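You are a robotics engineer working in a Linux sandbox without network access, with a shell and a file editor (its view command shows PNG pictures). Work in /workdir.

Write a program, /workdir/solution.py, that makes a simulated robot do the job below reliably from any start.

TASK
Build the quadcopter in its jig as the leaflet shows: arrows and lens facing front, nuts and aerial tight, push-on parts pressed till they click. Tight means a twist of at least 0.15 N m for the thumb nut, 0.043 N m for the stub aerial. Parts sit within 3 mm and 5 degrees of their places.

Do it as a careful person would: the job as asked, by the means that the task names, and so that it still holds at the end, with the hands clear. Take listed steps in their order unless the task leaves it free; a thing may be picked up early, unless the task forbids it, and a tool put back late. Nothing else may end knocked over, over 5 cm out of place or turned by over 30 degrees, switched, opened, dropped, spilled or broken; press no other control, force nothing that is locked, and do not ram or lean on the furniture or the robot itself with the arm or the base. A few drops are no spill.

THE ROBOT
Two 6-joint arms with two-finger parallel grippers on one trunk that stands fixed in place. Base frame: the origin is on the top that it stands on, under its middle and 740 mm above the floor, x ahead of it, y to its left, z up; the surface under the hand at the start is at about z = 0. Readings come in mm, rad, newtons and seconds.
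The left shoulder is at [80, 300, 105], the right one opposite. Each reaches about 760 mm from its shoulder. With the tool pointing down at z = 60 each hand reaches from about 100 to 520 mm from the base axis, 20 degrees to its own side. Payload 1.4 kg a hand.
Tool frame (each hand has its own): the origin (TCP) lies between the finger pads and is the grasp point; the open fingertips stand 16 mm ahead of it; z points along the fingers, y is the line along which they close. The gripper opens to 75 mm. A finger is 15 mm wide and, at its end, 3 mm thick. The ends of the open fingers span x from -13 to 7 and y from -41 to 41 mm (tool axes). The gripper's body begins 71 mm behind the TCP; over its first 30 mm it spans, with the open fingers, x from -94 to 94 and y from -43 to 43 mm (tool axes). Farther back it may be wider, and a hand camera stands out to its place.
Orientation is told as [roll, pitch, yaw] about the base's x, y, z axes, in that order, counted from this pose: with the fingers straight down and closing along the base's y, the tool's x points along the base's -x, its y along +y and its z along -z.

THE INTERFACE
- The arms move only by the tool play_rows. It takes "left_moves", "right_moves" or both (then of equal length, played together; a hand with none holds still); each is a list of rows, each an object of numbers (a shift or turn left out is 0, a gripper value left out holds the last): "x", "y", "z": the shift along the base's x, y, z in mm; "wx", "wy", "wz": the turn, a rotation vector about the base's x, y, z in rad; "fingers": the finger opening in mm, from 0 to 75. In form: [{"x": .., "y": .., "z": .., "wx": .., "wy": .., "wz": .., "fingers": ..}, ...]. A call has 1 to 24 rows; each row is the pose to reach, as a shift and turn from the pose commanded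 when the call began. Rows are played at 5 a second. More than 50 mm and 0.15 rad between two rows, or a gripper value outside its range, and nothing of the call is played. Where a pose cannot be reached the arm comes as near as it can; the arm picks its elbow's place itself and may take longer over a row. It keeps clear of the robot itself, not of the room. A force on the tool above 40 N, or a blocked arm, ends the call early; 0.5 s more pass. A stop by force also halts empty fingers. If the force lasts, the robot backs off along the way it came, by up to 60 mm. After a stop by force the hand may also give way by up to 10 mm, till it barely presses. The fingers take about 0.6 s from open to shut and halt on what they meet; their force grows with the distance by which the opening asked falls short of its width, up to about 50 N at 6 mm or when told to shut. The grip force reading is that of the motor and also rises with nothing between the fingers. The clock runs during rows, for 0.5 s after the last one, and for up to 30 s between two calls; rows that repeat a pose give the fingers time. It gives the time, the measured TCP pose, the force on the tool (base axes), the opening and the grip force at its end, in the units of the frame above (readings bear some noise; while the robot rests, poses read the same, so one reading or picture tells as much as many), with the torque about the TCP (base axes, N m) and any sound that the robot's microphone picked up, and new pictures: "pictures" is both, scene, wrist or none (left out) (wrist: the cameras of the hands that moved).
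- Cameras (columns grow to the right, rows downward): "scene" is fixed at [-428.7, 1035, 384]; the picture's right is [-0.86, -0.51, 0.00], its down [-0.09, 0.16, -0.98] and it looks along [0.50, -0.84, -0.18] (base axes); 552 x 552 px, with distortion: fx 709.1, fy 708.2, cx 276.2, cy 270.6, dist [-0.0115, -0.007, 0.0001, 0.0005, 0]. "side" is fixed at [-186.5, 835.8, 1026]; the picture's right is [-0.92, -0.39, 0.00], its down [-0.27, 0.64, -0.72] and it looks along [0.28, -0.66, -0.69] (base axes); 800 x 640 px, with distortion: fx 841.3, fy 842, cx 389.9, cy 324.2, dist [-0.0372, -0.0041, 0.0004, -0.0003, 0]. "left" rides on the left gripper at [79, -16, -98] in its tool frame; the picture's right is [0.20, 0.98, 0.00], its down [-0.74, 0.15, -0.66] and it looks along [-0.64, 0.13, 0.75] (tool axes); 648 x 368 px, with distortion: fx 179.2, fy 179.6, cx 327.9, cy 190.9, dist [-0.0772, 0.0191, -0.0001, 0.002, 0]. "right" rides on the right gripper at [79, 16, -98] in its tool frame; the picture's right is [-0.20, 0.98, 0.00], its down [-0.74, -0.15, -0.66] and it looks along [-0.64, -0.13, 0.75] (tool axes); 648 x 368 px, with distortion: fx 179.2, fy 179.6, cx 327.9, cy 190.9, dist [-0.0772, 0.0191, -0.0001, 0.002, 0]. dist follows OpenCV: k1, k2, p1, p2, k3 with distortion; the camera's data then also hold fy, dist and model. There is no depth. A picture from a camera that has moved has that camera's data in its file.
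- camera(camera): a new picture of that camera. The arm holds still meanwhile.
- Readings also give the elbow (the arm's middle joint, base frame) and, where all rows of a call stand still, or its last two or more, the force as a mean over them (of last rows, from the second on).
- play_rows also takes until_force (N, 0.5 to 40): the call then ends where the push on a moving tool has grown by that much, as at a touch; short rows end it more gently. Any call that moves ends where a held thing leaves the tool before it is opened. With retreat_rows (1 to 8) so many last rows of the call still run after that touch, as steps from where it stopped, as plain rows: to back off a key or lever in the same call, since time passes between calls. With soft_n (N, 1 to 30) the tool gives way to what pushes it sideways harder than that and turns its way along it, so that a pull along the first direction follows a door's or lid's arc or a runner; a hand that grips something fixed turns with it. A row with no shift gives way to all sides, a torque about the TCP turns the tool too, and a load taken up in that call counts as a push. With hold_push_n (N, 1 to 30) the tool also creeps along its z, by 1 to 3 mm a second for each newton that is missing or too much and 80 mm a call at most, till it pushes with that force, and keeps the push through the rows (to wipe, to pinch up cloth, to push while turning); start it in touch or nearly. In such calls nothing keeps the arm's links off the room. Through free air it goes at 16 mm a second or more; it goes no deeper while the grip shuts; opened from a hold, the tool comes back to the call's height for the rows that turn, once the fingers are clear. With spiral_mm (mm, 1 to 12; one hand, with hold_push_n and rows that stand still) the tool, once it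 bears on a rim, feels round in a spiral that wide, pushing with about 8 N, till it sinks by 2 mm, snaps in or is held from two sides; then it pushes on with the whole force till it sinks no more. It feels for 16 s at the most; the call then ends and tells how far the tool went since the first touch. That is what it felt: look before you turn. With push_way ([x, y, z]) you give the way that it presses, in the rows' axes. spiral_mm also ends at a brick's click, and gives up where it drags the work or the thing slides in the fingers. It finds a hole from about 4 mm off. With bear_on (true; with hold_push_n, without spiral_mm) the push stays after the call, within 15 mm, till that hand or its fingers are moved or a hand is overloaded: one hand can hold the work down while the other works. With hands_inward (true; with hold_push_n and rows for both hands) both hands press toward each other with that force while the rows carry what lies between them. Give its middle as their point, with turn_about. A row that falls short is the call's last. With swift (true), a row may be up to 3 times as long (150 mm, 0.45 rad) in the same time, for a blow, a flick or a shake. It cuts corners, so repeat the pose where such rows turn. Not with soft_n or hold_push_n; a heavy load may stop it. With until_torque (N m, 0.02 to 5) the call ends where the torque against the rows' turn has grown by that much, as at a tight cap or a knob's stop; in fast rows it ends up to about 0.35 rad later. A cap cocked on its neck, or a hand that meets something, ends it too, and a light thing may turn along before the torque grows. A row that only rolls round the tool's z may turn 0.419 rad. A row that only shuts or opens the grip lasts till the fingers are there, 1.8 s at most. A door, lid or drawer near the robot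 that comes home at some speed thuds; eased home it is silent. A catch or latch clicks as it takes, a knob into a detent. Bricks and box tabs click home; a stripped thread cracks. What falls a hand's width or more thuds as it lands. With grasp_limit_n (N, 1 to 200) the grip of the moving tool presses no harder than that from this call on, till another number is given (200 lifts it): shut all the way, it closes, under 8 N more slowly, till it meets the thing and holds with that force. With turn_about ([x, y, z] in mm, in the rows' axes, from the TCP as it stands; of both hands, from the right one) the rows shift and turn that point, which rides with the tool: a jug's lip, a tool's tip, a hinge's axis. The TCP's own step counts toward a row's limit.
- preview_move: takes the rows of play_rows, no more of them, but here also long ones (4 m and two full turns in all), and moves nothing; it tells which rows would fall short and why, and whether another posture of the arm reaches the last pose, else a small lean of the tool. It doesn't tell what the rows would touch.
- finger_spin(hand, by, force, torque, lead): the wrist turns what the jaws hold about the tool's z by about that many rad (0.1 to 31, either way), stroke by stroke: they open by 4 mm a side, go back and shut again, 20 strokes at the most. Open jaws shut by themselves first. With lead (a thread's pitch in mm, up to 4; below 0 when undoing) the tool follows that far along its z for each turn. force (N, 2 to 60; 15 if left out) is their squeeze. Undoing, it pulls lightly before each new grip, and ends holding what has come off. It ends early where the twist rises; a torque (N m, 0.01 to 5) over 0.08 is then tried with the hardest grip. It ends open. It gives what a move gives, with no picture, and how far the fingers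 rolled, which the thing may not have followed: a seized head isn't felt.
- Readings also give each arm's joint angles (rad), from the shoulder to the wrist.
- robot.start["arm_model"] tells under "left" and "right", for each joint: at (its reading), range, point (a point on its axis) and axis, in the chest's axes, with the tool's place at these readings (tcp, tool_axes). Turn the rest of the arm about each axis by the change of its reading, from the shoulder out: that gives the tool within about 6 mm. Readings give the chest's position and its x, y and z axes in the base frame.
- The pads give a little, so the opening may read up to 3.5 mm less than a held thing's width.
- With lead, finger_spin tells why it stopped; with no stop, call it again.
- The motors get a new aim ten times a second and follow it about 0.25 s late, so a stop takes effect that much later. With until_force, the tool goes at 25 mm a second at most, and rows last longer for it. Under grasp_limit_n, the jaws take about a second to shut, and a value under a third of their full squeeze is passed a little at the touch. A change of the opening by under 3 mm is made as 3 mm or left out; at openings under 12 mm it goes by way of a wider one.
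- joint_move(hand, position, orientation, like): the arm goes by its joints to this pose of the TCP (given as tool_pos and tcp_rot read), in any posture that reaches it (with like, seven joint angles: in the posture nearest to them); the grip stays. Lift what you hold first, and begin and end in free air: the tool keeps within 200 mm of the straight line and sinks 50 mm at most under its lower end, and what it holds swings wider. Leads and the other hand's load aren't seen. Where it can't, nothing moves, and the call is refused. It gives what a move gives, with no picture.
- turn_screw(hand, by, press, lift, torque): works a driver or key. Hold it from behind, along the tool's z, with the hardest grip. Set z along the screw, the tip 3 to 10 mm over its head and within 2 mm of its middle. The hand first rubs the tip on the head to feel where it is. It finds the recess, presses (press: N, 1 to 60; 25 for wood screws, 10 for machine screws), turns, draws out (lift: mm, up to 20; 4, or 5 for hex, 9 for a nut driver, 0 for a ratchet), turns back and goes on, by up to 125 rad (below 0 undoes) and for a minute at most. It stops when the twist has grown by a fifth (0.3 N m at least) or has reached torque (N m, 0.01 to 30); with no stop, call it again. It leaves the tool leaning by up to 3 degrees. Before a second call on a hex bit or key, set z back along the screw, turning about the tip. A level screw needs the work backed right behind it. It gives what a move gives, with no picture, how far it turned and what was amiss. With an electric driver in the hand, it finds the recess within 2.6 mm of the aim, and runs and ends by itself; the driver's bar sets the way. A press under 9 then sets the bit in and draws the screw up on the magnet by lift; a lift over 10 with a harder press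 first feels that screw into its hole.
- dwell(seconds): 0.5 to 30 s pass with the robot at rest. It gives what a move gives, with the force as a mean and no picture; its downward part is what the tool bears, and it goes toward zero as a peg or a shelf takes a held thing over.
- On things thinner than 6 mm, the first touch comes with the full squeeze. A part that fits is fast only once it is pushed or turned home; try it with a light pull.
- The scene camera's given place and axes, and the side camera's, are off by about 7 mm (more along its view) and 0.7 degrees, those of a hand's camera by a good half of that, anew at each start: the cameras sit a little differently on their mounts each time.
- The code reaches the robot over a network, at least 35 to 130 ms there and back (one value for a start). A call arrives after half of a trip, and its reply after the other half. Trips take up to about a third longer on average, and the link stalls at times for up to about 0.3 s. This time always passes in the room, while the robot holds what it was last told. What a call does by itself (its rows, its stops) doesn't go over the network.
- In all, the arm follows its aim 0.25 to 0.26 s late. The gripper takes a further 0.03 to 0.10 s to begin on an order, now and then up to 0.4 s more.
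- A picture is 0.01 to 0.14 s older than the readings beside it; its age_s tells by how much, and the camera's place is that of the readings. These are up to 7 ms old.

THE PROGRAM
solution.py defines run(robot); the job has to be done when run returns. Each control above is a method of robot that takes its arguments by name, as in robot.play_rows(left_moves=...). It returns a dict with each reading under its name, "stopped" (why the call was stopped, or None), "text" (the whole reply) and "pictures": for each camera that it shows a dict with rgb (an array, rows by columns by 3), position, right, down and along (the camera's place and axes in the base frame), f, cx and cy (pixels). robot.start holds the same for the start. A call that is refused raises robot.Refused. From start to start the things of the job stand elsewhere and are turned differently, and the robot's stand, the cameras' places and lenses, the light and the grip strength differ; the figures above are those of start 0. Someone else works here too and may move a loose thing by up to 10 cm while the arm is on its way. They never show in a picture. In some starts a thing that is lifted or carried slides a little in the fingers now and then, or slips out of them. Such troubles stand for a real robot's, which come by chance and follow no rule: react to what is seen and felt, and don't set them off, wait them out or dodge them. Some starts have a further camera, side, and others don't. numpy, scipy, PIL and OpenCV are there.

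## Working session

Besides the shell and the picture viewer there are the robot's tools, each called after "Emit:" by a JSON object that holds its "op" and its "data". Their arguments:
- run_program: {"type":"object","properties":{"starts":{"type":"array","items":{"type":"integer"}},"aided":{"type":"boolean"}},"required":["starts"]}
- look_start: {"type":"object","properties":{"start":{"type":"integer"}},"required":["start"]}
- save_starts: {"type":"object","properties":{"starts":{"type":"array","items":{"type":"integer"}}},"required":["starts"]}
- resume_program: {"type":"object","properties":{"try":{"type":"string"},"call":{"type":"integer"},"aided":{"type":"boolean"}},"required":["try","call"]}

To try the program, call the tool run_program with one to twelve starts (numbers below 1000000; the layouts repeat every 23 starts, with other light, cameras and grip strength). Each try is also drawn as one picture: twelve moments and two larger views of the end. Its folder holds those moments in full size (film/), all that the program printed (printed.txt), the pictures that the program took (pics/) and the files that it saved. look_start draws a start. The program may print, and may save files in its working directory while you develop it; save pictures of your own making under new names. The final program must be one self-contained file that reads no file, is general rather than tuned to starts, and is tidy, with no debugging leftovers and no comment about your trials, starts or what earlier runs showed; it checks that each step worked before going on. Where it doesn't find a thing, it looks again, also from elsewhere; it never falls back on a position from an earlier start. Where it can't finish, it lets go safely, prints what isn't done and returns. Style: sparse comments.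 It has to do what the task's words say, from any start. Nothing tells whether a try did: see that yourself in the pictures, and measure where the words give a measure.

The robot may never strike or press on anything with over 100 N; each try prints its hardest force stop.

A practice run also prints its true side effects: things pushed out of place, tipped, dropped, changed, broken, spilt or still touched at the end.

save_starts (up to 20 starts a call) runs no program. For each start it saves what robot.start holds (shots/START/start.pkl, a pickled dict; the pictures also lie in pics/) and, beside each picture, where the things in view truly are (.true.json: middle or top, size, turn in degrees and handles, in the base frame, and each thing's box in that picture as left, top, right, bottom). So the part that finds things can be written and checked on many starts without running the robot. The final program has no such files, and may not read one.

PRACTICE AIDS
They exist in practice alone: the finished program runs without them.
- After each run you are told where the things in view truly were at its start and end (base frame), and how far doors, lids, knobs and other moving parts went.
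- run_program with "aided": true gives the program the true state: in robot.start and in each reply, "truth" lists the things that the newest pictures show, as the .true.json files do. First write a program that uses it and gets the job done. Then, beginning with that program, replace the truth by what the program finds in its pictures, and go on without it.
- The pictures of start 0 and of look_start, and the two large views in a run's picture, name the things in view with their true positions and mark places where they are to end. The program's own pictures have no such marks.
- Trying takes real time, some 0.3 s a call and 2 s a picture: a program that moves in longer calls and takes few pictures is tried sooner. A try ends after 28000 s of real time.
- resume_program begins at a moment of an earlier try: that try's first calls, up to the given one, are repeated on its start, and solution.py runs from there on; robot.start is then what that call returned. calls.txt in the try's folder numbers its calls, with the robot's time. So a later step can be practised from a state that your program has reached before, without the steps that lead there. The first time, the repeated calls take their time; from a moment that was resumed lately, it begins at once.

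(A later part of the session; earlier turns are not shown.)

View /workdir/pics/b141.png

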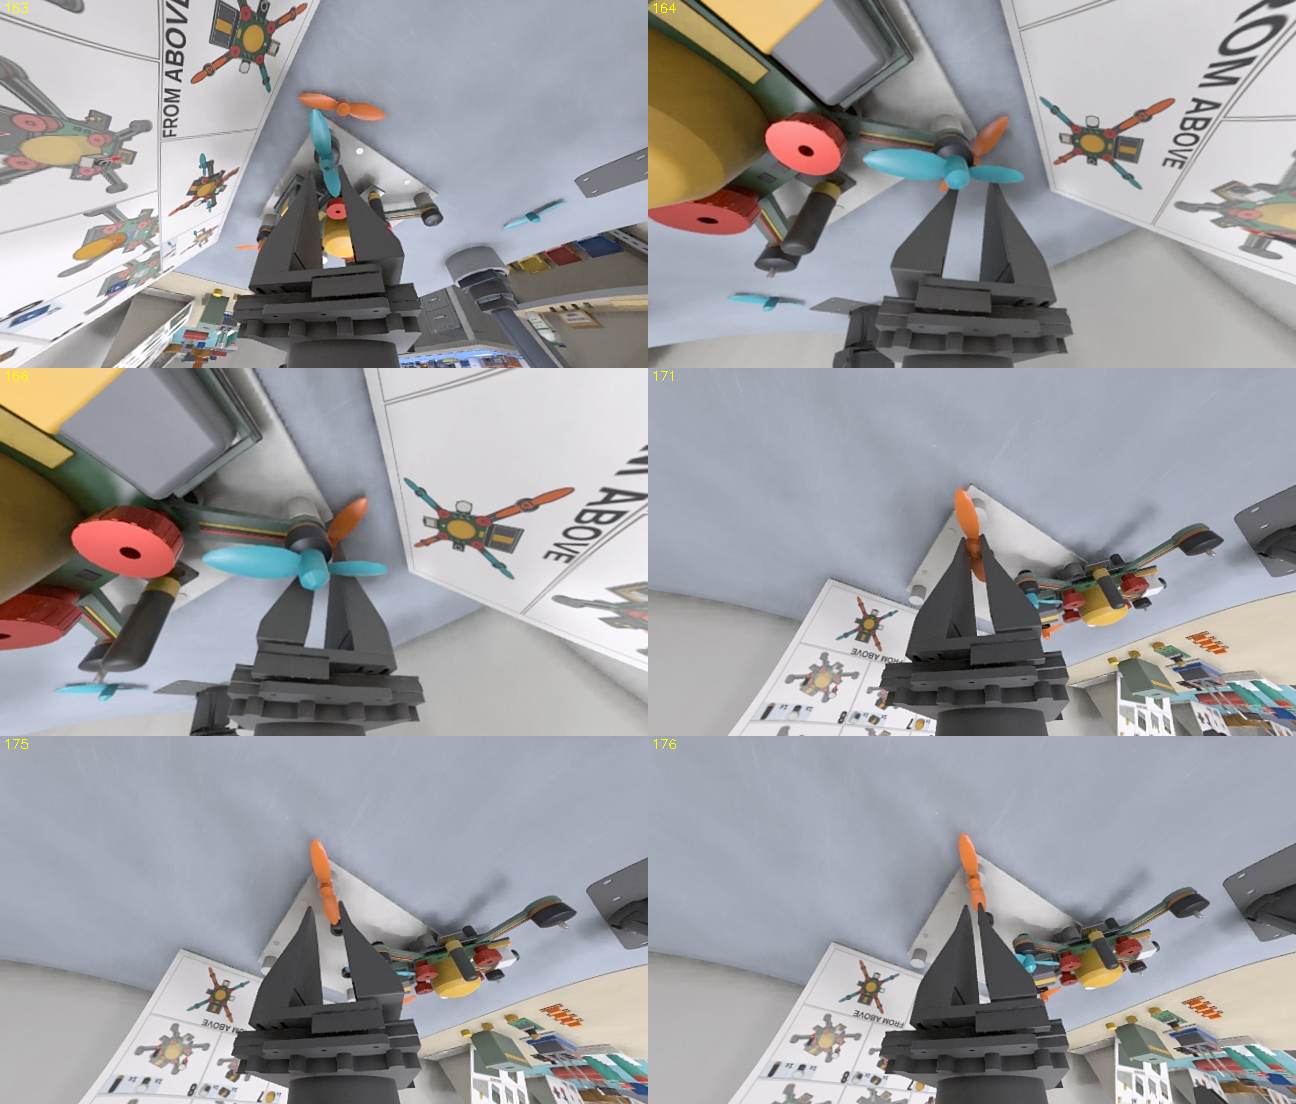

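```bash
cd /workdir && sed -n 400,470p runs/052_start141/log.txt | cut -c1-220; grep -n "orange\|==" runs/052_start141/log.txt | sed -n 1,60p | cut -c1-140
```

```text
left #149 sup 0.93 ext 205 match 0.52 shown 1.00 [-1.5 -0.6 -0.   0.  -0.  -0.2]
== orange propeller [156.  -1.] left last cost 0.4 pen 0.0 tilt 0/0 t 2054.7
hover #150 sup 0.95 ext 198 match 0.49 shown 1.00 [ 1.2 -0.9  0.  -0.   0.  -0. ] gap 26.4 F [ 0.  -0.2  0.1]
closed #151 sup 0.85 ext 160 match 0.40 shown 0.92 [ 0.  -0.3  0.  -0.   0.   0.6] gap 11.8 F [-0.4  0.1 -0.2] [ 0.6  0.6  1.2 -0.1 -0.1  0.2]
goal [402.7 103.3  50.8]
jig #152 sup 0.51 ext 88 [-1.6 -1.3 -1.   0.   0.  -0. ] [ 0.7 -1.   0.  -0.  -0.  -0. ]
held #153 sup 0.79 ext 161 match 0.34 shown 0.92 [ 0. -0.  0.  0.  0. -0.] [0.97 0.88] slid 0.0
jig #154 sup 0.55 ext 85 [-1.7 -1.7 -0.6 -0.   0.  -0. ] [ 0.7 -1.2  0.   0.  -0.   0. ]
held #155 sup 0.83 ext 159 match 0.33 shown 0.92 [ 0.  -0.   0.1 -0.   0.   0. ] [0.99 0.89] slid 0.0
lined up [ 0.1  0.8  9.2 -0.   0.2  0.1] [0. 0. 0.]
lowered [-0.4  0.8  4.9 -0.1 -0.3  0.1] gap 11.8 F [ 0.5 -0.8  6.1]  TRUE None
 stirred [ 0.4 -0.4  3.6  0.1  0.3 -0.4] gap 11.8 F [-1.4  0.8 -1. ] TRUE None
lowered [ 0.7  0.2 -0.2 -0.1 -0.1  0.1] gap 11.8 F [ 0.2 -0.3 -0.5]  TRUE None
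 push 8 sunk 0.7 [-1.  -0.2 -1.5 -0.1  0.4 -0.1] gap 11.8 F [-1.1  0.   7.2]  TRUE None
 push 13 sunk 1.1 [-1.6 -0.6 -2.4 -0.1  0.2 -0.1] gap 11.8 F [ 0.4  0.  13.9]  TRUE None
 push 17 sunk 1.4 [-2.1 -0.9 -3.1 -0.1  0.4 -0.2] gap 11.8 F [ 0.3 -0.8 17.4]  TRUE None
 push 20 sunk 2.4 [-2.9 -0.5 -4.4 -0.   0.6 -0.2] gap 11.8 F [-1.1  0.4 19.8] heard: snap TRUE None
fitted #156 sup 0.81 ext 198 match 0.45 shown 1.00 [ 0.3  0.2  0.6 -0.1  0.1 -0.3]
## step 16 call 1094 t 2110 cpu 172 rss 276
== teal propeller [ 400. -182.] right last cost 0.5 pen 0.0 tilt 0/0 t 2109.5
hover #157 sup 0.77 ext 196 match 0.58 shown 1.00 [ 0.8  0.   0.   0.  -0.   0.2] gap 25.7 F [0.8 0.4 0.4]
closed #158 sup 0.59 ext 163 match 0.46 shown 0.89 [-0.  -0.5  0.   0.   0.  -0.4] gap 11.8 F [0.5 0.3 0.4] [-0.3  0.   1.3 -0.  -0.1  0.1]
goal [404.2 -59.1  50.8]
jig #159 sup 0.67 ext 86 [-1.   0.9 -1.  -0.   0.   0. ] [-0.6 -0.2  0.   0.  -0.  -0.4]
held #160 sup 0.74 ext 163 match 0.31 shown 0.89 [-0.1  0.1  0.  -0.  -0.   0. ] [0.89 0.77] slid 0.0
jig #161 sup 0.58 ext 84 [-1.3  1.2 -0.8  0.1 -0.   0.1] [-0.7  0.1  0.   0.  -0.  -0. ]
held #162 sup 0.72 ext 160 match 0.31 shown 0.89 [-0.   0.1  0.1 -0.  -0.   0. ] [0.88 0.76] slid 0.0
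lined up [-0.4 -0.   9.3  0.1 -0.3  0.1] [0. 0. 0.]
lowered [-0.3  0.3  0.1  0.1 -0.3  0. ] gap 11.8 F [2.3 1.7 2.7]  TRUE [[57.0, -137.0, 9.0], -94.0, 0]
 push 8 sunk 1.2 [-2.   0.2 -2.2  0.2  0.4  0. ] gap 11.8 F [ 0.9 -0.1  8.2]  TRUE [[57.0, -137.0, 9.0], -94.0, 0]
 push 13 sunk 2.0 [-2.8  0.4 -3.7  0.2  0.7  0.1] gap 11.8 F [ 0.3 -0.6 11.1]  TRUE [[57.0, -137.0, 9.0], -94.0, 0]
 push 17 sunk 2.4 [-3.5  0.7 -4.6  0.2  1.   0.1] gap 11.8 F [ 0.4  0.4 16.8]  TRUE [[57.0, -137.0, 9.0], -94.0, 0]
 push 20 sunk 4.0 [-3.6  0.8 -6.5  0.2  0.9  0.1] gap 11.8 F [ 0.9  0.8 20.3] heard: snap TRUE [[57.0, -137.0, 9.0], -94.0, 0]
fitted #163 sup 0.71 ext 187 match 0.49 shown 1.00 [ 0.2 -0.1  0.3  0.1  0.1  0. ]
## step 17 call 1125 t 2160 cpu 176 rss 276
== orange propeller [407. -93.] left via cost 8.1 pen 0.0 tilt 27/27 t 2160.1
Trying again: the left arm has no free way.
== orange propeller [407. -94.] left via cost 14.1 pen 0.0 tilt 27/27 t 2176.8
Trying again: the left arm has no free way.
== orange propeller [407. -94.] left via cost 9.1 pen 2.4 tilt 14/14 t 2182.4
hover #164 sup 0.78 ext 131 match 0.22 shown 0.65 [ 0.1  0.2  0.  -0.   0.   0.3] gap 22.9 F [ 0.6 -2.7  0.3]
closed #165 sup 0.64 ext 126 match 0.12 shown 0.62 [-0.5  0.2 -0.  -0.   0.   4.2] gap 11.5 F [0.3 0.8 0.9] [ 0.7  0.3 -0.2 -0.   0.   0.1]
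held #166 sup 0.65 ext 122 match 0.12 shown 0.62 [-0. -0. -0. -0.  0.  0.] [0.71 0.65] slid 0.0
held #167 sup 0.87 ext 177 match 0.64 shown 0.83 [ 0.1  0.4  1.4 -0.5  0.5  1.7] [0.94 1.07 0.97 1.03 0.84 0.96] slid 2.3
down [-0.2 -1.1 -1.5 -0.1 -0.2 -0.4] gap 11.5 F [ 0.  -0.4  4.9]
left #168 sup 0.95 ext 178 match 0.58 shown 0.91 [-0.9 -0.2  0.  -0.  -0.   0.3]
== orange propeller [157.  -0.] right last cost 0.3 pen 0.0 tilt 0/0 t 2218.7
hover #169 sup 0.92 ext 199 match 0.40 shown 1.00 [ 1.  -0.2  0.   0.   0.   0. ] gap 25.7 F [0.  1.3 0.8]
closed #170 sup 0.79 ext 157 match 0.23 shown 0.87 [-0.2 -0.1  0.   0.  -0.   0. ] gap 11.8 F [0.3 0.1 0.1] [ 0.8  0.5  2.4  0.3 -0.  -0.1]
goal [244.9 -58.8  50.8]
jig #171 sup 0.15 ext 104 [ 0.6  1.1 -0.7  0.  -0.1  0. ] [ 0.1 -0.1 -0.   0.   0.  -0. ]
held #172 sup 0.71 ext 157 match 0.45 shown 0.87 [ 0. -0.  0. -0. -0.  0.] [0.94 0.82] slid 0.0
jig #173 sup 0.20 ext 98 [ 1.   1.1 -0.7  0.  -0.1 -0. ] [ 0.1 -0.4 -0.   0.  -0.  -0.2]
held #174 sup 0.71 ext 157 match 0.46 shown 0.87 [ 0. -0.  0. -0.  0.  0.] [0.95 0.83] slid 0.0
lined up [-1.  -0.   9.8 -0.   0.1  0.1] [0. 0. 0.]
lowered [-0.8 -0.6 -1.1 -0.3  0.1 -0.1] gap 11.8 F [ 0.2 -0.2 -0.3]  TRUE None
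 push 8 sunk 12.4 [ -2.1  -3.  -13.   -1.5   1.1   0. ] gap 11.8 F [-0.1  0.4  0.9]  TRUE None
fitted #175 sup 0.28 ext 175 match 0.49 shown 0.98 [-0.6  1.  -0.1 -0.  -0.  -0.5]
jig #176 sup 0.11 ext 163 [ 0.7  0.9 -0.7  0.  -0.   0.1] [ 0.2 -0.4 -0.   0.   0.  -0.3]
 push 9 sunk 13.9 [ -2.2  -3.  -14.5  -1.7   1.4  -0. ] gap 7.8 F [-0.8 -0.2 -0.4]  TRUE None
jig #177 sup 0.10 ext 164 [ 0.5  0.9 -0.7  0.   0.  -0. ] [ 0.2 -0.2  0.   0.   0.  -0.2]
 push 9 sunk 14.3 [ -1.6  -3.3 -14.9  -1.9   1.4   0. ] gap 7.8 F [ 1.5 -0.5  0.1]  TRUE None
jig #178 sup 0.10 ext 168 [ 0.9  0.9 -0.7  0.  -0.1 -0. ] [ 0.2 -0.1  0.   0.   0.  -0.1]
 push 9 sunk 12.8 [ -1.6  -3.  -13.5  -1.7   1.2   0.1] gap 7.8 F [-0.3 -0.8 -0.2]  TRUE None
Trying again: the orange propeller has not clicked.
== orange propeller [245. -59.] right via cost 4.6 pen 0.0 tilt 0/0 t 2300.9
hover #179 sup 0.33 ext 192 match 0.54 shown 1.00 [-4.4 -0.4 -0.   0.  -0.   0.5] gap 25.7 F [ 0.4 -0.8  0.5]
Trying again: the fingers have shut on 0 mm, which is not the orange propeller.
== orange propeller [240. -61.] left via cost 4.8 pen 0.0 tilt 0/0 t 2323.2
hover #180 sup 0.36 ext 203 match 0.53 shown 1.00 [-0.2 -4.6 -0.   0.  -0.   0.5] gap 24.5 F [-0.3  0.6  0.2]
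Trying again: the fingers have shut on 0 mm, which is not the orange propeller.
3:== motor arm [403. 156.] left last cost 1.9 pen 0.0 tilt 0/0 t 176.5
16:== motor arm [160. 261.] left via cost 7.1 pen 0.0 tilt 18/18 t 249.1
22:== motor arm [146.  48.] right last cost 2.0 pen 0.0 tilt 0/0 t 281.0
35:== motor arm [152. 400.] left last cost 18.8 pen 0.0 tilt 18/18 t 317.3
52:== motor arm [73. 30.] right via cost 6.3 pen 1.4 tilt 12/12 t 375.8
59:== motor arm [121.  48.] left last cost 0.3 pen 0.0 tilt 0/0 t 420.9
72:== power board [ 252. -172.] right last cost 0.6 pen 0.0 tilt 0/0 t 459.3
85:== thumb nut [259. 360.] left last cost 2.6 pen 0.0 tilt 0/0 t 500.6
165:== thumb nut [319. 380.] left last cost 3.1 pen 0.0 tilt 9/9 t 968.3
192:== thumb nut [241. 450.] left last cost 2.6 pen 0.0 tilt 0/0 t 1122.8
218:== thumb nut [216. 243.] left last cost 2.4 pen 0.0 tilt 0/0 t 1286.0
249:== flight controller [ 143. -351.] right last cost 31.1 pen 0.0 tilt 0/0 t 1444.7
285:== dome cover [ 273. -336.] right last cost 0.8 pen 0.0 tilt 9/9 t 1552.8
302:== battery [284. 240.] left last cost 0.8 pen 0.0 tilt 9/9 t 1596.4
317:== nose camera [400. 308.] left via cost 5.0 pen 0.0 tilt 0/0 t 1641.5
323:== nose camera [158.  84.] left last cost 0.7 pen 0.0 tilt 9/9 t 1680.3
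340:== positioning puck [116. -41.] right via cost 8.4 pen 0.0 tilt 38/42 t 1730.7
346:== positioning puck [169. -85.] left last cost 0.4 pen 0.0 tilt 0/0 t 1776.4
362:== stub aerial [384. 467.] left via cost 16.3 pen 0.0 tilt 14/14 t 1823.9
368:== stub aerial [230. 179.] right via cost 11.5 pen 0.0 tilt 46/46 t 1867.9
374:== stub aerial [ 313. -216.] right last cost 2.5 pen 0.0 tilt 0/0 t 1912.3
395:== orange propeller [ 507. -333.] right via cost 4.7 pen 0.0 tilt 0/0 t 2018.3
401:== orange propeller [156.  -1.] left last cost 0.4 pen 0.0 tilt 0/0 t 2054.7
419:== teal propeller [ 400. -182.] right last cost 0.5 pen 0.0 tilt 0/0 t 2109.5
435:== orange propeller [407. -93.] left via cost 8.1 pen 0.0 tilt 27/27 t 2160.1
437:== orange propeller [407. -94.] left via cost 14.1 pen 0.0 tilt 27/27 t 2176.8
439:== orange propeller [407. -94.] left via cost 9.1 pen 2.4 tilt 14/14 t 2182.4
446:== orange propeller [157.  -0.] right last cost 0.3 pen 0.0 tilt 0/0 t 2218.7
464:Trying again: the orange propeller has not clicked.
465:== orange propeller [245. -59.] right via cost 4.6 pen 0.0 tilt 0/0 t 2300.9
467:Trying again: the fingers have shut on 0 mm, which is not the orange propeller.
468:== orange propeller [240. -61.] left via cost 4.8 pen 0.0 tilt 0/0 t 2323.2
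470:Trying again: the fingers have shut on 0 mm, which is not the orange propeller.
471:== orange propeller [239. -67.] right via cost 4.9 pen 0.0 tilt 9/9 t 2346.9
473:Trying again: the fingers have shut on 0 mm, which is not the orange propeller.
474:== orange propeller [236. -66.] left via cost 5.1 pen 0.0 tilt 0/0 t 2370.5
476:Trying again: the fingers have shut on 0 mm, which is not the orange propeller.
477:== orange propeller [239. -61.] left via cost 7.2 pen 0.0 tilt 18/18 t 2398.5
479:Trying again: the fingers have shut on 0 mm, which is not the orange propeller.
480:== orange propeller [243. -63.] left via cost 7.3 pen 0.0 tilt 18/18 t 2422.7
482:Trying again: the fingers have shut on 0 mm, which is not the orange propeller.
483:== orange propeller [243. -64.] right via cost 9.4 pen 0.0 tilt 27/27 t 2446.3
485:Trying again: the fingers have shut on 0 mm, which is not the orange propeller.
486:== orange propeller [242. -63.] left via cost 10.9 pen 0.0 tilt 36/36 t 2471.5
488:perch orange propeller score 0.34 sup 0.96 ext 432 [242. -62.  38.] [-0.    0.01  1.  ]
489:perch orange propeller score 0.34 sup 0.95 ext 410 [242. -62.  38.] [0.   0.04 1.  ]
490:perch orange propeller score 0.34 sup 0.96 ext 417 [242. -62.  38.] [0.   0.02 1.  ]
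491:perch orange propeller score 0.32 sup 0.70 ext 478 [242. -61.  37.] [-0.09  0.05 -0.99]
492:perch orange propeller score 0.32 sup 0.92 ext 464 [242. -62.  35.] [ 0.01  0.06 -1.  ]
493:perch orange propeller score 0.32 sup 0.70 ext 467 [243. -61.  36.] [ 0.03  0.33 -0.94]
494:perch orange propeller score 0.31 sup 0.25 ext 485 [229. -75.  33.] [-0.76  0.14 -0.63]
495:perch orange propeller score 0.28 sup 0.41 ext 491 [240. -62.  41.] [ 0.19  0.81 -0.56]
496:perch orange propeller score 0.26 sup 0.44 ext 488 [242. -62.  41.] [ 0.03  0.82 -0.57]
497:Trying again: the orange propeller is not where it was.
498:== orange propeller [242. -62.] right via cost 12.3 pen 3.0 tilt 1/0 t 2524.3
505:== orange propeller [158.   0.] left last cost 3.5 pen 0.0 tilt 18/18 t 2585.1
506:gone #192 sup 0.10 ext 186 match -0.29 shown 1.00 orange propeller
508:== orange propeller [158.  -1.] right last cost 6.3 pen 0.0 tilt 0/0 t 2593.2
526:Trying again: the orange propeller has not clicked.
527:== orange propeller [245. -59.] left via cost 10.9 pen 0.0 tilt 36/36 t 2672.6
```

```bash
cd /workdir && cat src/i_plan.py src/m_job.py
```

```text
# ---------------------------------------------------------------- planning grasps

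# The fingers close along axis on point, reach depth past it and stay floor above the table. A hold with a
# penalty only serves for carrying. What is held is either round about the part's z, and may then be taken from
# any side, or has faces: their normal and how far they are apart.
Hold = collections.namedtuple('Hold', 'point axis width depth floor penalty any_side faces', defaults=[0, False, None])
# A leg takes a part from source to target, where it lies in the way rest; None leaves that to chance.
Leg = collections.namedtuple('Leg', 'cost hand hold grasp source target rest last')
ALONG_X, ALONG_Y, ALONG_Z = (1, 0, 0), (0, 1, 0), (0, 0, 1)


def by_faces(point, axis, width, depth, floor, penalty=0):
    return Hold(point, axis, width, depth, floor, penalty, faces=(axis, width))


HOLDS = {ARM: [by_faces((x, 0, 4.2), ALONG_Y, 16.2, 4, 0.3, 0.3 * (x != -70)) for x in (-70, -83, -50, -28)]
         + [Hold((0, 0, 15), ALONG_Y, 23.4, 8, 5.5, 0.1, True)],
         BOARD: [by_faces((0, 0, 10.5), axis, 27, 7, 4) for axis in (ALONG_X, ALONG_Y)],
         NUT: [Hold((0, 0, 14.3), ALONG_Y, 25, 7, 5, 0, True)],
         CONTROLLER: [by_faces((0, 0, 6.5), axis, 32, 6, 1.2) for axis in (ALONG_X, ALONG_Y)],
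         DOME: [Hold((0, 0, 20), ALONG_Y, 55, 10, 8, 0, True)],
         BATTERY: [by_faces((0, 0, 18), ALONG_X, 29, 7, 10), by_faces((0, 0, 18), ALONG_Y, 56, 7, 10)]
         + [by_faces((0, y, 18), ALONG_X, 29, 7, 4, 0.3) for y in (-18, 18)],
         NOSE: [by_faces((0, 0, 15), ALONG_Y, 21.9, 7, 7.5), by_faces((-3.5, 0, 16), ALONG_X, 27, 7, 4, 0.3)],
         PUCK: [Hold((0, 0, 28.5), ALONG_Y, 25.8, 7, 10, 0, True), Hold((0, 0, 7), ALONG_Y, 17.3, 6, 3, 0.3),
                by_faces((0, 0, 17), ALONG_Z, 35, 6, 3, 0.5)],
         AERIAL: [Hold((0, 0, 36), ALONG_Y, 12.7, 11, 10, 0, True), Hold((0, 0, 18), ALONG_Y, 13.5, 6, 3, 0.3)],
         TEAL_PROP: [Hold((0, 0, 10), ALONG_Y, 12, 6, 4), Hold((0, 0, 10), ALONG_Y, 12, 6, 1, 0.2),
                     Hold((0, 0, 11.5), ALONG_Y, 12, 4, 7.2, 0.3, True)]}
HOLDS[ORANGE_PROP] = HOLDS[TEAL_PROP]
SCREWED = (NUT, AERIAL)
HOVER, FINGER_END, REGRASP_COST = 22, 15.8, 4
SPOTS = grid((110, -420), (440, 421), 12).reshape(-1, 2)
LAST_RESORTS = sorted(itertools.product((0, 3, 7, 14), (0, 0.15, -0.15, 0.3, -0.3, 0.5, -0.5)),
                      key=lambda way: way[0] + 35 * abs(way[1]))


def opening(hold, taking):
    return min(hold.width + (14 if taking and not hold.penalty else 9), 75)


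@functools.cache
def holds(kind, rest, rough):
    """The proper holds, or the rough ones, which may also be askew."""
    if not rough:
        return [hold for hold in HOLDS[kind] if not hold.penalty]
    R, found = kind.rests[rest][:3, :3], []
    for hold in HOLDS[kind]:
        any_way = hold.any_side and abs(R[2, 2]) > 0.9
        turns = (0,) if any_way and not kind.fold else range(0, 180, 15) if any_way else (0, -14, 14, -28, 28, -42, 42)
        for turn, cant in itertools.product(np.array(turns) * DEG, (0, -0.25, 0.25)):
            axis, askew = rz(turn) @ R @ hold.axis, 0 if any_way else abs(turn)
            found.append(hold._replace(axis=tuple(unit(axis + cant * UP) @ R), floor=min(hold.floor, 7.2),
                                       width=hold.width / np.cos(askew) + 14 * np.tan(askew) + 12 * abs(cant),
                                       penalty=0.1 + hold.penalty + 4 * askew + 8 * abs(cant)))
    return found


def alone(kind, T):
    return Heights(0, [apply(T, s.points) for s in kind.model.solids])


@functools.lru_cache(1)
def alone_at_rest(kind, rest):
    return alone(kind, kind.rests[rest])


def approaches(T, own, hold, tilts, floor=0.7):
    """Tool poses, in the frame of a part that lies at T, that take it by a hold. own is the map of its heights."""
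    point, axis, found = apply(T, hold.point), T[:3, :3] @ hold.axis, []
    body = np.vstack([finger_points(FINGER_ROOT, hold.width + 2), finger_points(FINGER_TIP, hold.width + 5),
                      *HAND.values()])
    for y, tilt in itertools.product((axis, -axis) if abs(axis[2]) < 0.3 else (), tilts * DEG):
        z = unit(y * y[2] - UP)
        R = np.c_[np.cross(y, z), y, z] @ ry(tilt)
        spare = point[2] - floor - 6.2 * abs(np.sin(tilt)) - abs(y[2]) * opening(hold, True) / 2
        depth = min(hold.depth, spare / -R[2, 2])
        tool = pose(point + (depth - FINGER_END) * R[:, 2], R)
        if depth > 1 and own.above(apply(tool, body), 0).min() > -0.5:
            found.append(inv(T) @ tool)
    return np.array(found).reshape(-1, 4, 4)


@functools.cache
def grasps(kind, rest, hold):
    proper = np.arange(-36, 37, 9) if rest == 0 else np.r_[-48:-31:2, -14, 0, 14, 32:49:2]
    tilts = np.arange(-54, 55, 6) if hold.penalty else proper
    return approaches(kind.rests[rest], alone_at_rest(kind, rest), hold, tilts, hold.floor if rest == 0 else 0.7)


def pinches(kind, T):
    """Holds between any opposite faces of a part that lies at T, also with the edges of the pads."""
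    found = []
    for point, normal, _ in zip(*speckles(kind, 900)):
        far = np.full(1, 1e5)
        opposite = kind.model.cast(kind.middle + point - 200 * normal, normal[None], far)[1][0]
        width, slope = 200 - far[0], abs(T[2, :3] @ normal)
        centre = point - normal * width / 2
        if opposite @ normal < -0.95 and 7 < width < 62 and slope < 0.3:
            penalty = 0.1 + norm(np.cross(centre, normal)) / 12 + 4 * slope
            found.append(by_faces(kind.middle + centre, normal, width, 5, 0, penalty))
    kept = []
    for hold in sorted(found, key=lambda hold: hold.penalty):
        away = [norm(hold.point - other.point) for other in kept if abs(hold.axis @ other.axis) > 0.9]
        if len(away) < 8 and min(away, default=9) > 2.5:
            kept.append(hold)
    return [hold._replace(point=hold.point + aside * np.cross(T[2, :3], hold.axis), penalty=hold.penalty + abs(aside) / 2)
            for hold in kept for aside in (0, -3.5, 3.5)]


def twins(kind, T):
    """The poses in which a part looks as it does at T."""
    n = kind.fold or (24 if abs(T[2, 2]) > 0.7 else 1)
    return np.array([T @ pose(R=rz(2 * PI * k / n)) for k in range(n)])


def best_spots(room):
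    """Those of the spots that have room, spread over where the arms work best."""
    for wish in (170, 0), (200, 80), (200, -80), (320, 210), (320, -210), (270, 0), (230, 180), (230, -180):
        merit = np.where(room > 9, np.minimum(room, 45) - 0.3 * norm(SPOTS - wish), -np.inf)
        if np.isfinite(merit.max()):
            yield SPOTS[merit.argmax()]
            room = np.where(norm(SPOTS - SPOTS[merit.argmax()]) < 35, 0, room)


class Planner:
    """Finds the cheapest way to bring a part to its goal, if need be by putting it down and taking it anew.

    places are the poses in which a leg can end, first those at the goal, and to_go what is left to pay from each.
    """

    def __init__(self, cell, part, goal, to_come=()):
        self.cell, self.part, self.kind = cell, part, part.kind
        self.heights = cell.heights_without(part, to_come)
        self.places = twins(self.kind, goal)
        self.ends = len(self.places)
        self.rests, self.to_go = np.zeros(self.ends, int), np.zeros(self.ends)

    def costs(self, hand, poses, grasp, gap, lean, hover=HOVER):
        """For each grasp (rows) and pose of the part: how awkward it is to hold it there."""
        tools = poses @ grasp[:, None]
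        q, above = hand.readings(tools), hand.readings(pose(hover * UP) @ tools)
        ease = np.minimum(hand.slack(q), hand.slack(above))
        cost, good = np.full(ease.shape, np.inf), ease > 0.035
        if good.any():
            frames = hand.frames(q[good])
            free, snug, roomy = (self.heights.room(hand.side, frames, gap, extra) > -0.2 for extra in (-5, 0, 4))
            own = np.minimum(off_itself(hand.side, q[good], gap), off_itself(hand.side, above[good], gap))
            free &= (apart(frames, self.cell.other(hand).frames(PARKED)) > 8) & (own > -6)
            failures = sum(abs(q[good] - bad).max(1) < 0.2 for bad in hand.failed)
            cost[good] = np.where(free, 0.06 / ease[good] + 1.5 * ~roomy + 15 * ~snug + 6 * failures
                                  + 4 * (own < 9) + 10 * (own < 5) + lean * (1 + tools[good][:, 2, 2]), np.inf)
        return cost

    def onward(self, hand, hold, grasp, rest):
        """The cost of bringing the part, so held, to each of the places."""
        ends, gap = self.places[:self.ends], opening(hold, False)
        fitting = np.full((len(grasp), self.ends), np.inf)
        if rest == 0 and not hold.penalty:
            fitting = self.costs(hand, ends, grasp, gap + 5 * (self.kind in SCREWED), 30, ENTRY[self.kind] + 8)
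            if self.kind in SCREWED:
                ahead, behind = (np.cumprod([np.roll(fitting < 15, way * k, 1) for k in range(16)], 0).sum(0)
                                 for way in (1, -1))
                can_turn = (np.minimum(ahead, behind) > 1) & (ahead + behind > 5)
                fitting = np.where(can_turn, fitting + 40 / (ahead + behind + 1), np.inf)
        return np.c_[fitting, self.costs(hand, self.places[self.ends:], grasp, gap, 8) + REGRASP_COST]

    def free_room(self):
        return cv2.distanceTransform(np.uint8((self.heights.map < 20) & self.cell.top), cv2.DIST_L2, 3)

    def stations(self):
        """Ways to put the part down in free places."""
        kind, free, found = self.kind, self.free_room(), []
        for rest in {0, self.part.rest}:
            for turn in np.arange(12 // len(twins(kind, kind.rests[rest])) or 1) * PI / 6:
                outline = cv2.convexHull(np.float32(apply(resting(kind, rest, (0, 0), turn), kind.skin)[:, :2]))[:, 0]
                outline = np.vstack([outline, (outline + np.roll(outline, 1, 0)) / 2, outline / 2])
                room = Heights.lookup(free, SPOTS[:, None] + outline).min(1)
                found += [(rest, twins(kind, resting(kind, rest, spot, turn))) for spot in best_spots(room)]
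        return found

    def add_stations(self):
        found = self.stations()
        owner = np.repeat(range(len(found)), [len(poses) for _, poses in found])
        spots, rests, moves = np.concatenate([poses for _, poses in found]), np.array([r for r, _ in found])[owner], []
        self.places, self.rests = np.r_[self.places, spots], np.r_[self.rests, rests]
        for hand, rest in itertools.product(self.cell.hands, set(rests)):
            for hold in holds(self.kind, rest, False):
                grasp = grasps(self.kind, rest, hold)
                if len(grasp):
                    take = self.costs(hand, spots[rests == rest], grasp, opening(hold, True), 8)
                    moves.append((owner[rests == rest], take, self.onward(hand, hold, grasp, rest)))
        left = np.full(len(found), np.inf)
        for _ in range(4):
            self.to_go = np.r_[np.zeros(self.ends), left[owner]]
            for owners, take, onward in moves:
                np.minimum.at(left, owners, (take + (onward + self.to_go).min(1)[:, None]).min(0))

    def best_leg(self, rough=False):
        sources, rest, options, legs = twins(self.kind, self.part.T), self.part.rest, [], []
        for hand, hold in itertools.product(self.cell.hands, holds(self.kind, rest, rough)):
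            grasp = grasps(self.kind, rest, hold)
            take = self.costs(hand, sources, grasp, opening(hold, True), 8) + hold.penalty
            able = np.isfinite(take).any(1)
            if able.any():
                options.append((take.min(), hand, hold, grasp[able], take[able]))
        for _, hand, hold, grasp, take in sorted(options, key=lambda option: option[0]):
            if not rough or len(legs) < 6:
                total = take.min(1)[:, None] + self.onward(hand, hold, grasp, rest) + self.to_go
                g, k = np.unravel_index(total.argmin(), total.shape)
                if np.isfinite(total[g, k]):
                    legs.append(Leg(total[g, k], hand, hold, grasp[g], sources[take[g].argmin()], self.places[k],
                                    self.rests[k], k < self.ends))
        return min(legs, key=lambda leg: leg.cost, default=None)

    def first_leg(self, aside=False):
        """With aside, or for a perched part, this leg ends on the table."""
        aside = aside or self.part.perched
        leg = None if aside else self.best_leg()
        if leg is None or leg.cost > REGRASP_COST + 1.5:
            self.add_stations()
            self.to_go[:self.ends] = np.inf if aside else 0
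            leg = self.best_leg()
        if leg is None or leg.cost > 20:
            leg = min(filter(None, [leg, self.best_leg(rough=True)]), key=lambda leg: leg.cost, default=None)
        return leg

    def righting_leg(self, daring):
        """A leg that turns a fallen part as far upright as a hand can, and leaves it to settle as it will.

        The more daring, the higher over the table it may be let go for that.
        """
        kind, T, legs = self.kind, self.part.T, []
        spots = list(best_spots(Heights.lookup(self.free_room(), SPOTS) - 0.8 * kind.radius))[:5]
        if not spots:
            return None
        ways = list(itertools.product(np.arange(-75, 76, 5) * DEG, range(14, 50 + 8 * daring, 5)))
        tools = np.array([[pose([*spot, height], R) for R in [rz(turn * PI / 4) @ ry(tilt) @ DOWN for turn in range(8)]
                           for spot in spots] for tilt, height in ways])
        own = alone(kind, T)
        options = [(hold, approaches(T, own, hold, np.arange(-56, 57, 4))) for hold in pinches(kind, T)]
        for hand in self.cell.hands:
            leaving = self.costs(hand, tools.reshape(-1, 4, 4), np.eye(4)[None], 45, 2).reshape(len(ways), -1)
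            best = tools[np.arange(len(ways)), leaving.argmin(1)]
            for hold, grasp in (option for option in options if len(option[1])):
                places = best @ np.linalg.inv(grasp)[:, None]
                drop = (places[..., 2, :3] @ kind.skin.T).min(-1) + places[..., 2, 3]
                total = (self.costs(hand, T[None], grasp, opening(hold, True), 2) + hold.penalty + leaving.min(1)
                         + np.maximum(np.arccos(np.clip(places[..., 2, 2], -1, 1)) / DEG - 15, 0) / 3
                         + np.where((drop > -5) & (drop < 45), abs(drop) / (2 + daring ** 2 / 2), np.inf))
                g, k = np.unravel_index(total.argmin(), total.shape)
                if np.isfinite(total[g, k]):
                    legs.append(Leg(total[g, k], hand, hold, grasp[g], T, places[g, k], None, False))
        return min(legs, key=lambda leg: leg.cost, default=None)

    def next_leg(self, daring):
        if self.part.rest in self.kind.usual:
            return self.first_leg() or self.righting_leg(daring)
        return self.righting_leg(daring) or self.first_leg()

    def way_down(self, leg, grasp):
        """Where best to put the part down as it truly lies in the fingers; if need be it leans or drops a little."""
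        self.add_stations()
        for drop, lean in LAST_RESORTS:
            places = self.places[self.ends:] @ pose(R=rot(lean * grasp[:3, 1]))
            places[:, 2, 3] += drop - placed(places, self.kind.model.corners)[..., 2].min(1)
            total = (self.costs(leg.hand, places, grasp[None], opening(leg.hold, False), 8)[0]
                     + np.minimum(self.to_go[self.ends:], 50))
            k = total.argmin()
            if np.isfinite(total[k]):
                return leg._replace(grasp=grasp, target=places[k], rest=self.rests[self.ends + k], last=False)
        raise Fault(f'there is no place to put the {self.kind.name} down')


# ---------------------------------------------------------------- the job

class Job(Fitter):
    def __init__(self, cell):
        super().__init__(cell)
        self.done, self.doubts = [], []

    def goal(self, step):
        if step.host is None or step.host >= len(self.done):
            return self.cell.jig.T @ step.seat
        return self.done[step.host].T @ inv(STEPS[step.host].seat) @ step.seat

    def loose(self, kind):
        return [part for part in self.cell.parts if part.kind is kind and part.state == 'loose']

    def choose(self, step, daring):
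        """The loose part that is easiest to bring to the step's seat, and its first leg."""
        for attempt in range(3):
            if attempt or not self.loose(step.kind):
                self.cell.find_again(self.loose(step.kind), [], step.kind)
            plans = [Planner(self.cell, part, self.goal(step)) for part in self.loose(step.kind)]
            plans.sort(key=lambda plan: 0 if plan.part.perched else getattr(plan.best_leg(), 'cost', np.inf))
            for plan in plans:
                leg = plan.next_leg(daring)
                if leg:
                    return plan.part, leg
            for hand in self.cell.hands:
                hand.failed = []
        raise GiveUp(f'no {step.kind.name} is {"within reach" if plans else "to be found"}')

    def recover(self, leg, goal):
        """Gets the hand clear and empty after a fault."""
        for _ in range(3):
            try:
                self.back_off(leg.hand)
                if leg.hand.load:
                    self.put_down(leg._replace(last=True), goal)
                return
            except Fault as fault:
                print(f'While recovering: {fault}.')
        if leg.hand.load:
            raise GiveUp(f'the {leg.hand.load.kind.name} could not be put down')

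    def secure(self, hand, part):
        """Gets a part that stands in its place tight or clicked in."""
        for _ in range(3):
            with self.attempt():
                if part.kind in THREADS:
                    home = self.screw_again(hand, part)
                else:
                    home = self.clicked(hand) or self.press_from_above(hand, part)
                if home:
                    return True
        return False

    def doubt(self, part):
        self.doubts.append(f'the {part.kind.name} {"has not come tight" if part.kind in THREADS else "has not clicked"}')

    def do_step(self, step):
        faults, moves, refits, goal = 0, 0, 0, self.goal(step)
        self.aim_at(None if step.host is None or step.kind is DOME else self.done[step.host])  # the dome hides its host
        for legs in range(16):
            (part, leg), home = self.choose(step, min(legs, 6)), step.kind not in (*PUSHED, *THREADS)
            note('==', step.kind.name, part.middle()[:2].round(), leg.hand.side, 'last' if leg.last else 'via', 'cost %.1f pen %.1f' % (leg.cost, leg.hold.penalty), 'tilt %.0f/%.0f' % tuple(np.arccos(min(1, -(T @ leg.grasp)[2, 2])) / DEG for T in (leg.source, leg.target)), 't', max(h.reply['time_s'] for h in self.cell.hands))
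            try:
                self.take(part, leg, fussy=moves < 2)
                if leg.last:
                    home = self.fit_part(leg, fussy=faults < 2)
                else:
                    self.put_down(leg, goal)
            except Fault as fault:
                print(f'Trying again: {fault}.')
                if isinstance(fault, Moved):
                    moves += 1
                else:
                    faults += 1
                    where = leg.source if part.state == 'loose' else leg.target
                    leg.hand.failed.append(leg.hand.readings(where @ leg.grasp))
                self.recover(leg, goal)
            if part.state == 'fitted' and self.stays_in_place(leg.hand, part):
                if home or self.secure(leg.hand, part):
                    return part
                if part.kind in THREADS or refits == 2:
                    self.doubt(part)
                    return part
                print(f'Trying again: the {part.kind.name} has not clicked.')
                part.state, part.perched, refits = 'loose', True, refits + 1
        raise GiveUp(f'the {step.kind.name} could not be fitted')

    @contextlib.contextmanager
    def attempt(self):
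        try:
            yield
        except Fault as fault:
            print(f'Trying again: {fault}.')
            self.cell.hand_out().failed.append(self.cell.hand_out().q)
            self.back_off(self.cell.hand_out())

    def true_up(self, hand, nut):
        """The arms creep round while the first nut is run down, and it then clamps all four: sets them straight.

        Tightening turns the base plate to the end of its play in the jig, so the arms are set to suit both.
        """
        arms = self.done[:4]
        for allowed in (1.6, 2, 2.3, 2.6):
            self.aim_at(None)
            midway = nudged(np.eye(4), gap_between(self.measure(self.done[:5], hand), np.eye(4)) / 2)
            off = [norm((arm.T - self.cell.jig.T @ inv(midway) @ seat)[:2, 3]) for arm, seat in zip(arms, ARM_SEATS)]
            note('askew', np.round(off, 1), np.round([apply(inv(self.cell.jig.T @ seat), arm.T[:3, 3])[1] for arm, seat in zip(arms, ARM_SEATS)], 1), gap_between(midway, np.eye(4)))
            if max(off) < allowed:
                return
            with self.attempt():
                self.slacken(hand, nut)
                for arm, seat in zip(arms, ARM_SEATS):
                    with self.attempt():
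                        self.straighten(arm, seat, midway)
            self.aim_at(None)
            if not self.secure(hand, nut):
                self.doubt(nut)

    def clear_round_jig(self):
        """Moves away the parts that the growing quadcopter would put out of reach."""
        cell = self.cell
        for part in [part for part in cell.parts if abs(part.middle() - cell.jig.T[:3, 3]).max() < 190]:
            number = max(k for k, step in enumerate(STEPS) if step.kind is part.kind)
            goal, to_come = self.goal(STEPS[number]), [Body(step.kind.model, self.goal(step)) for step in STEPS[:number]]
            later = Planner(cell, part, goal, to_come).first_leg()
            if number > 4 and (later is None or later.cost > 22):
                leg = Planner(cell, part, goal).first_leg(aside=True)
                note('clearing', part.kind.name, part.middle().round(), later and later.cost, leg and leg.cost)
                if leg:
                    try:
                        self.take(part, leg)
                        self.put_down(leg, goal)
                    except Fault:
                        self.recover(leg, goal)

    def build(self):
        if not self.done:
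            self.clear_round_jig()
        for step in STEPS[len(self.done):]:
            part = self.do_step(step)
            self.done.append(part)
            for hand in self.cell.hands:
                hand.failed = []
            if len(self.done) == CLAMPED:
                self.true_up(self.cell.hand_out(), part)
            elif len(self.done) == BOLTED:
                self.measure(self.done[:5], self.cell.hand_out())
                self.fast += self.done
            elif len(self.done) > BOLTED:
                self.fast.append(part)
            checkpoint(self)  # DEV

    def look_over(self):
        """Notes the parts that no picture of the finished quadcopter shows in their places."""
        cell, unseen = self.cell, [part for part in self.done if part.kind is not CONTROLLER]
        for hand, slant in itertools.product((cell.hand_out(), cell.other(cell.hand_out())), (0.1, 0.6)):
            view = unseen and cell.look_at(hand, cell.jig.T[:3, 3] + DECK * UP, 210, slant)
            for part in list(unseen) if view else ():
                self.aim_at(None, part)
                if self.seen_in_place(view, part):
                    unseen.remove(part)
        self.doubts += [f'the {part.kind.name} cannot be seen in its place' for part in unseen]

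    def finish(self):
        """Leaves the hands empty and clear of the work."""
        for hand in self.cell.hands:
            with contextlib.suppress(Fault, GiveUp):
                if hand.load:
                    goal = self.goal(next(step for step in STEPS if step.kind is hand.load.kind))
                    self.recover(Leg(0, hand, hand.hold, None, None, None, 0, True), goal)
        for hand, _ in itertools.product(self.cell.hands, range(3)):
            with contextlib.suppress(Fault):
                if abs(hand.q - PARKED).max() > 0.15:
                    self.back_off(hand)
                    self.cell.park(hand)
```

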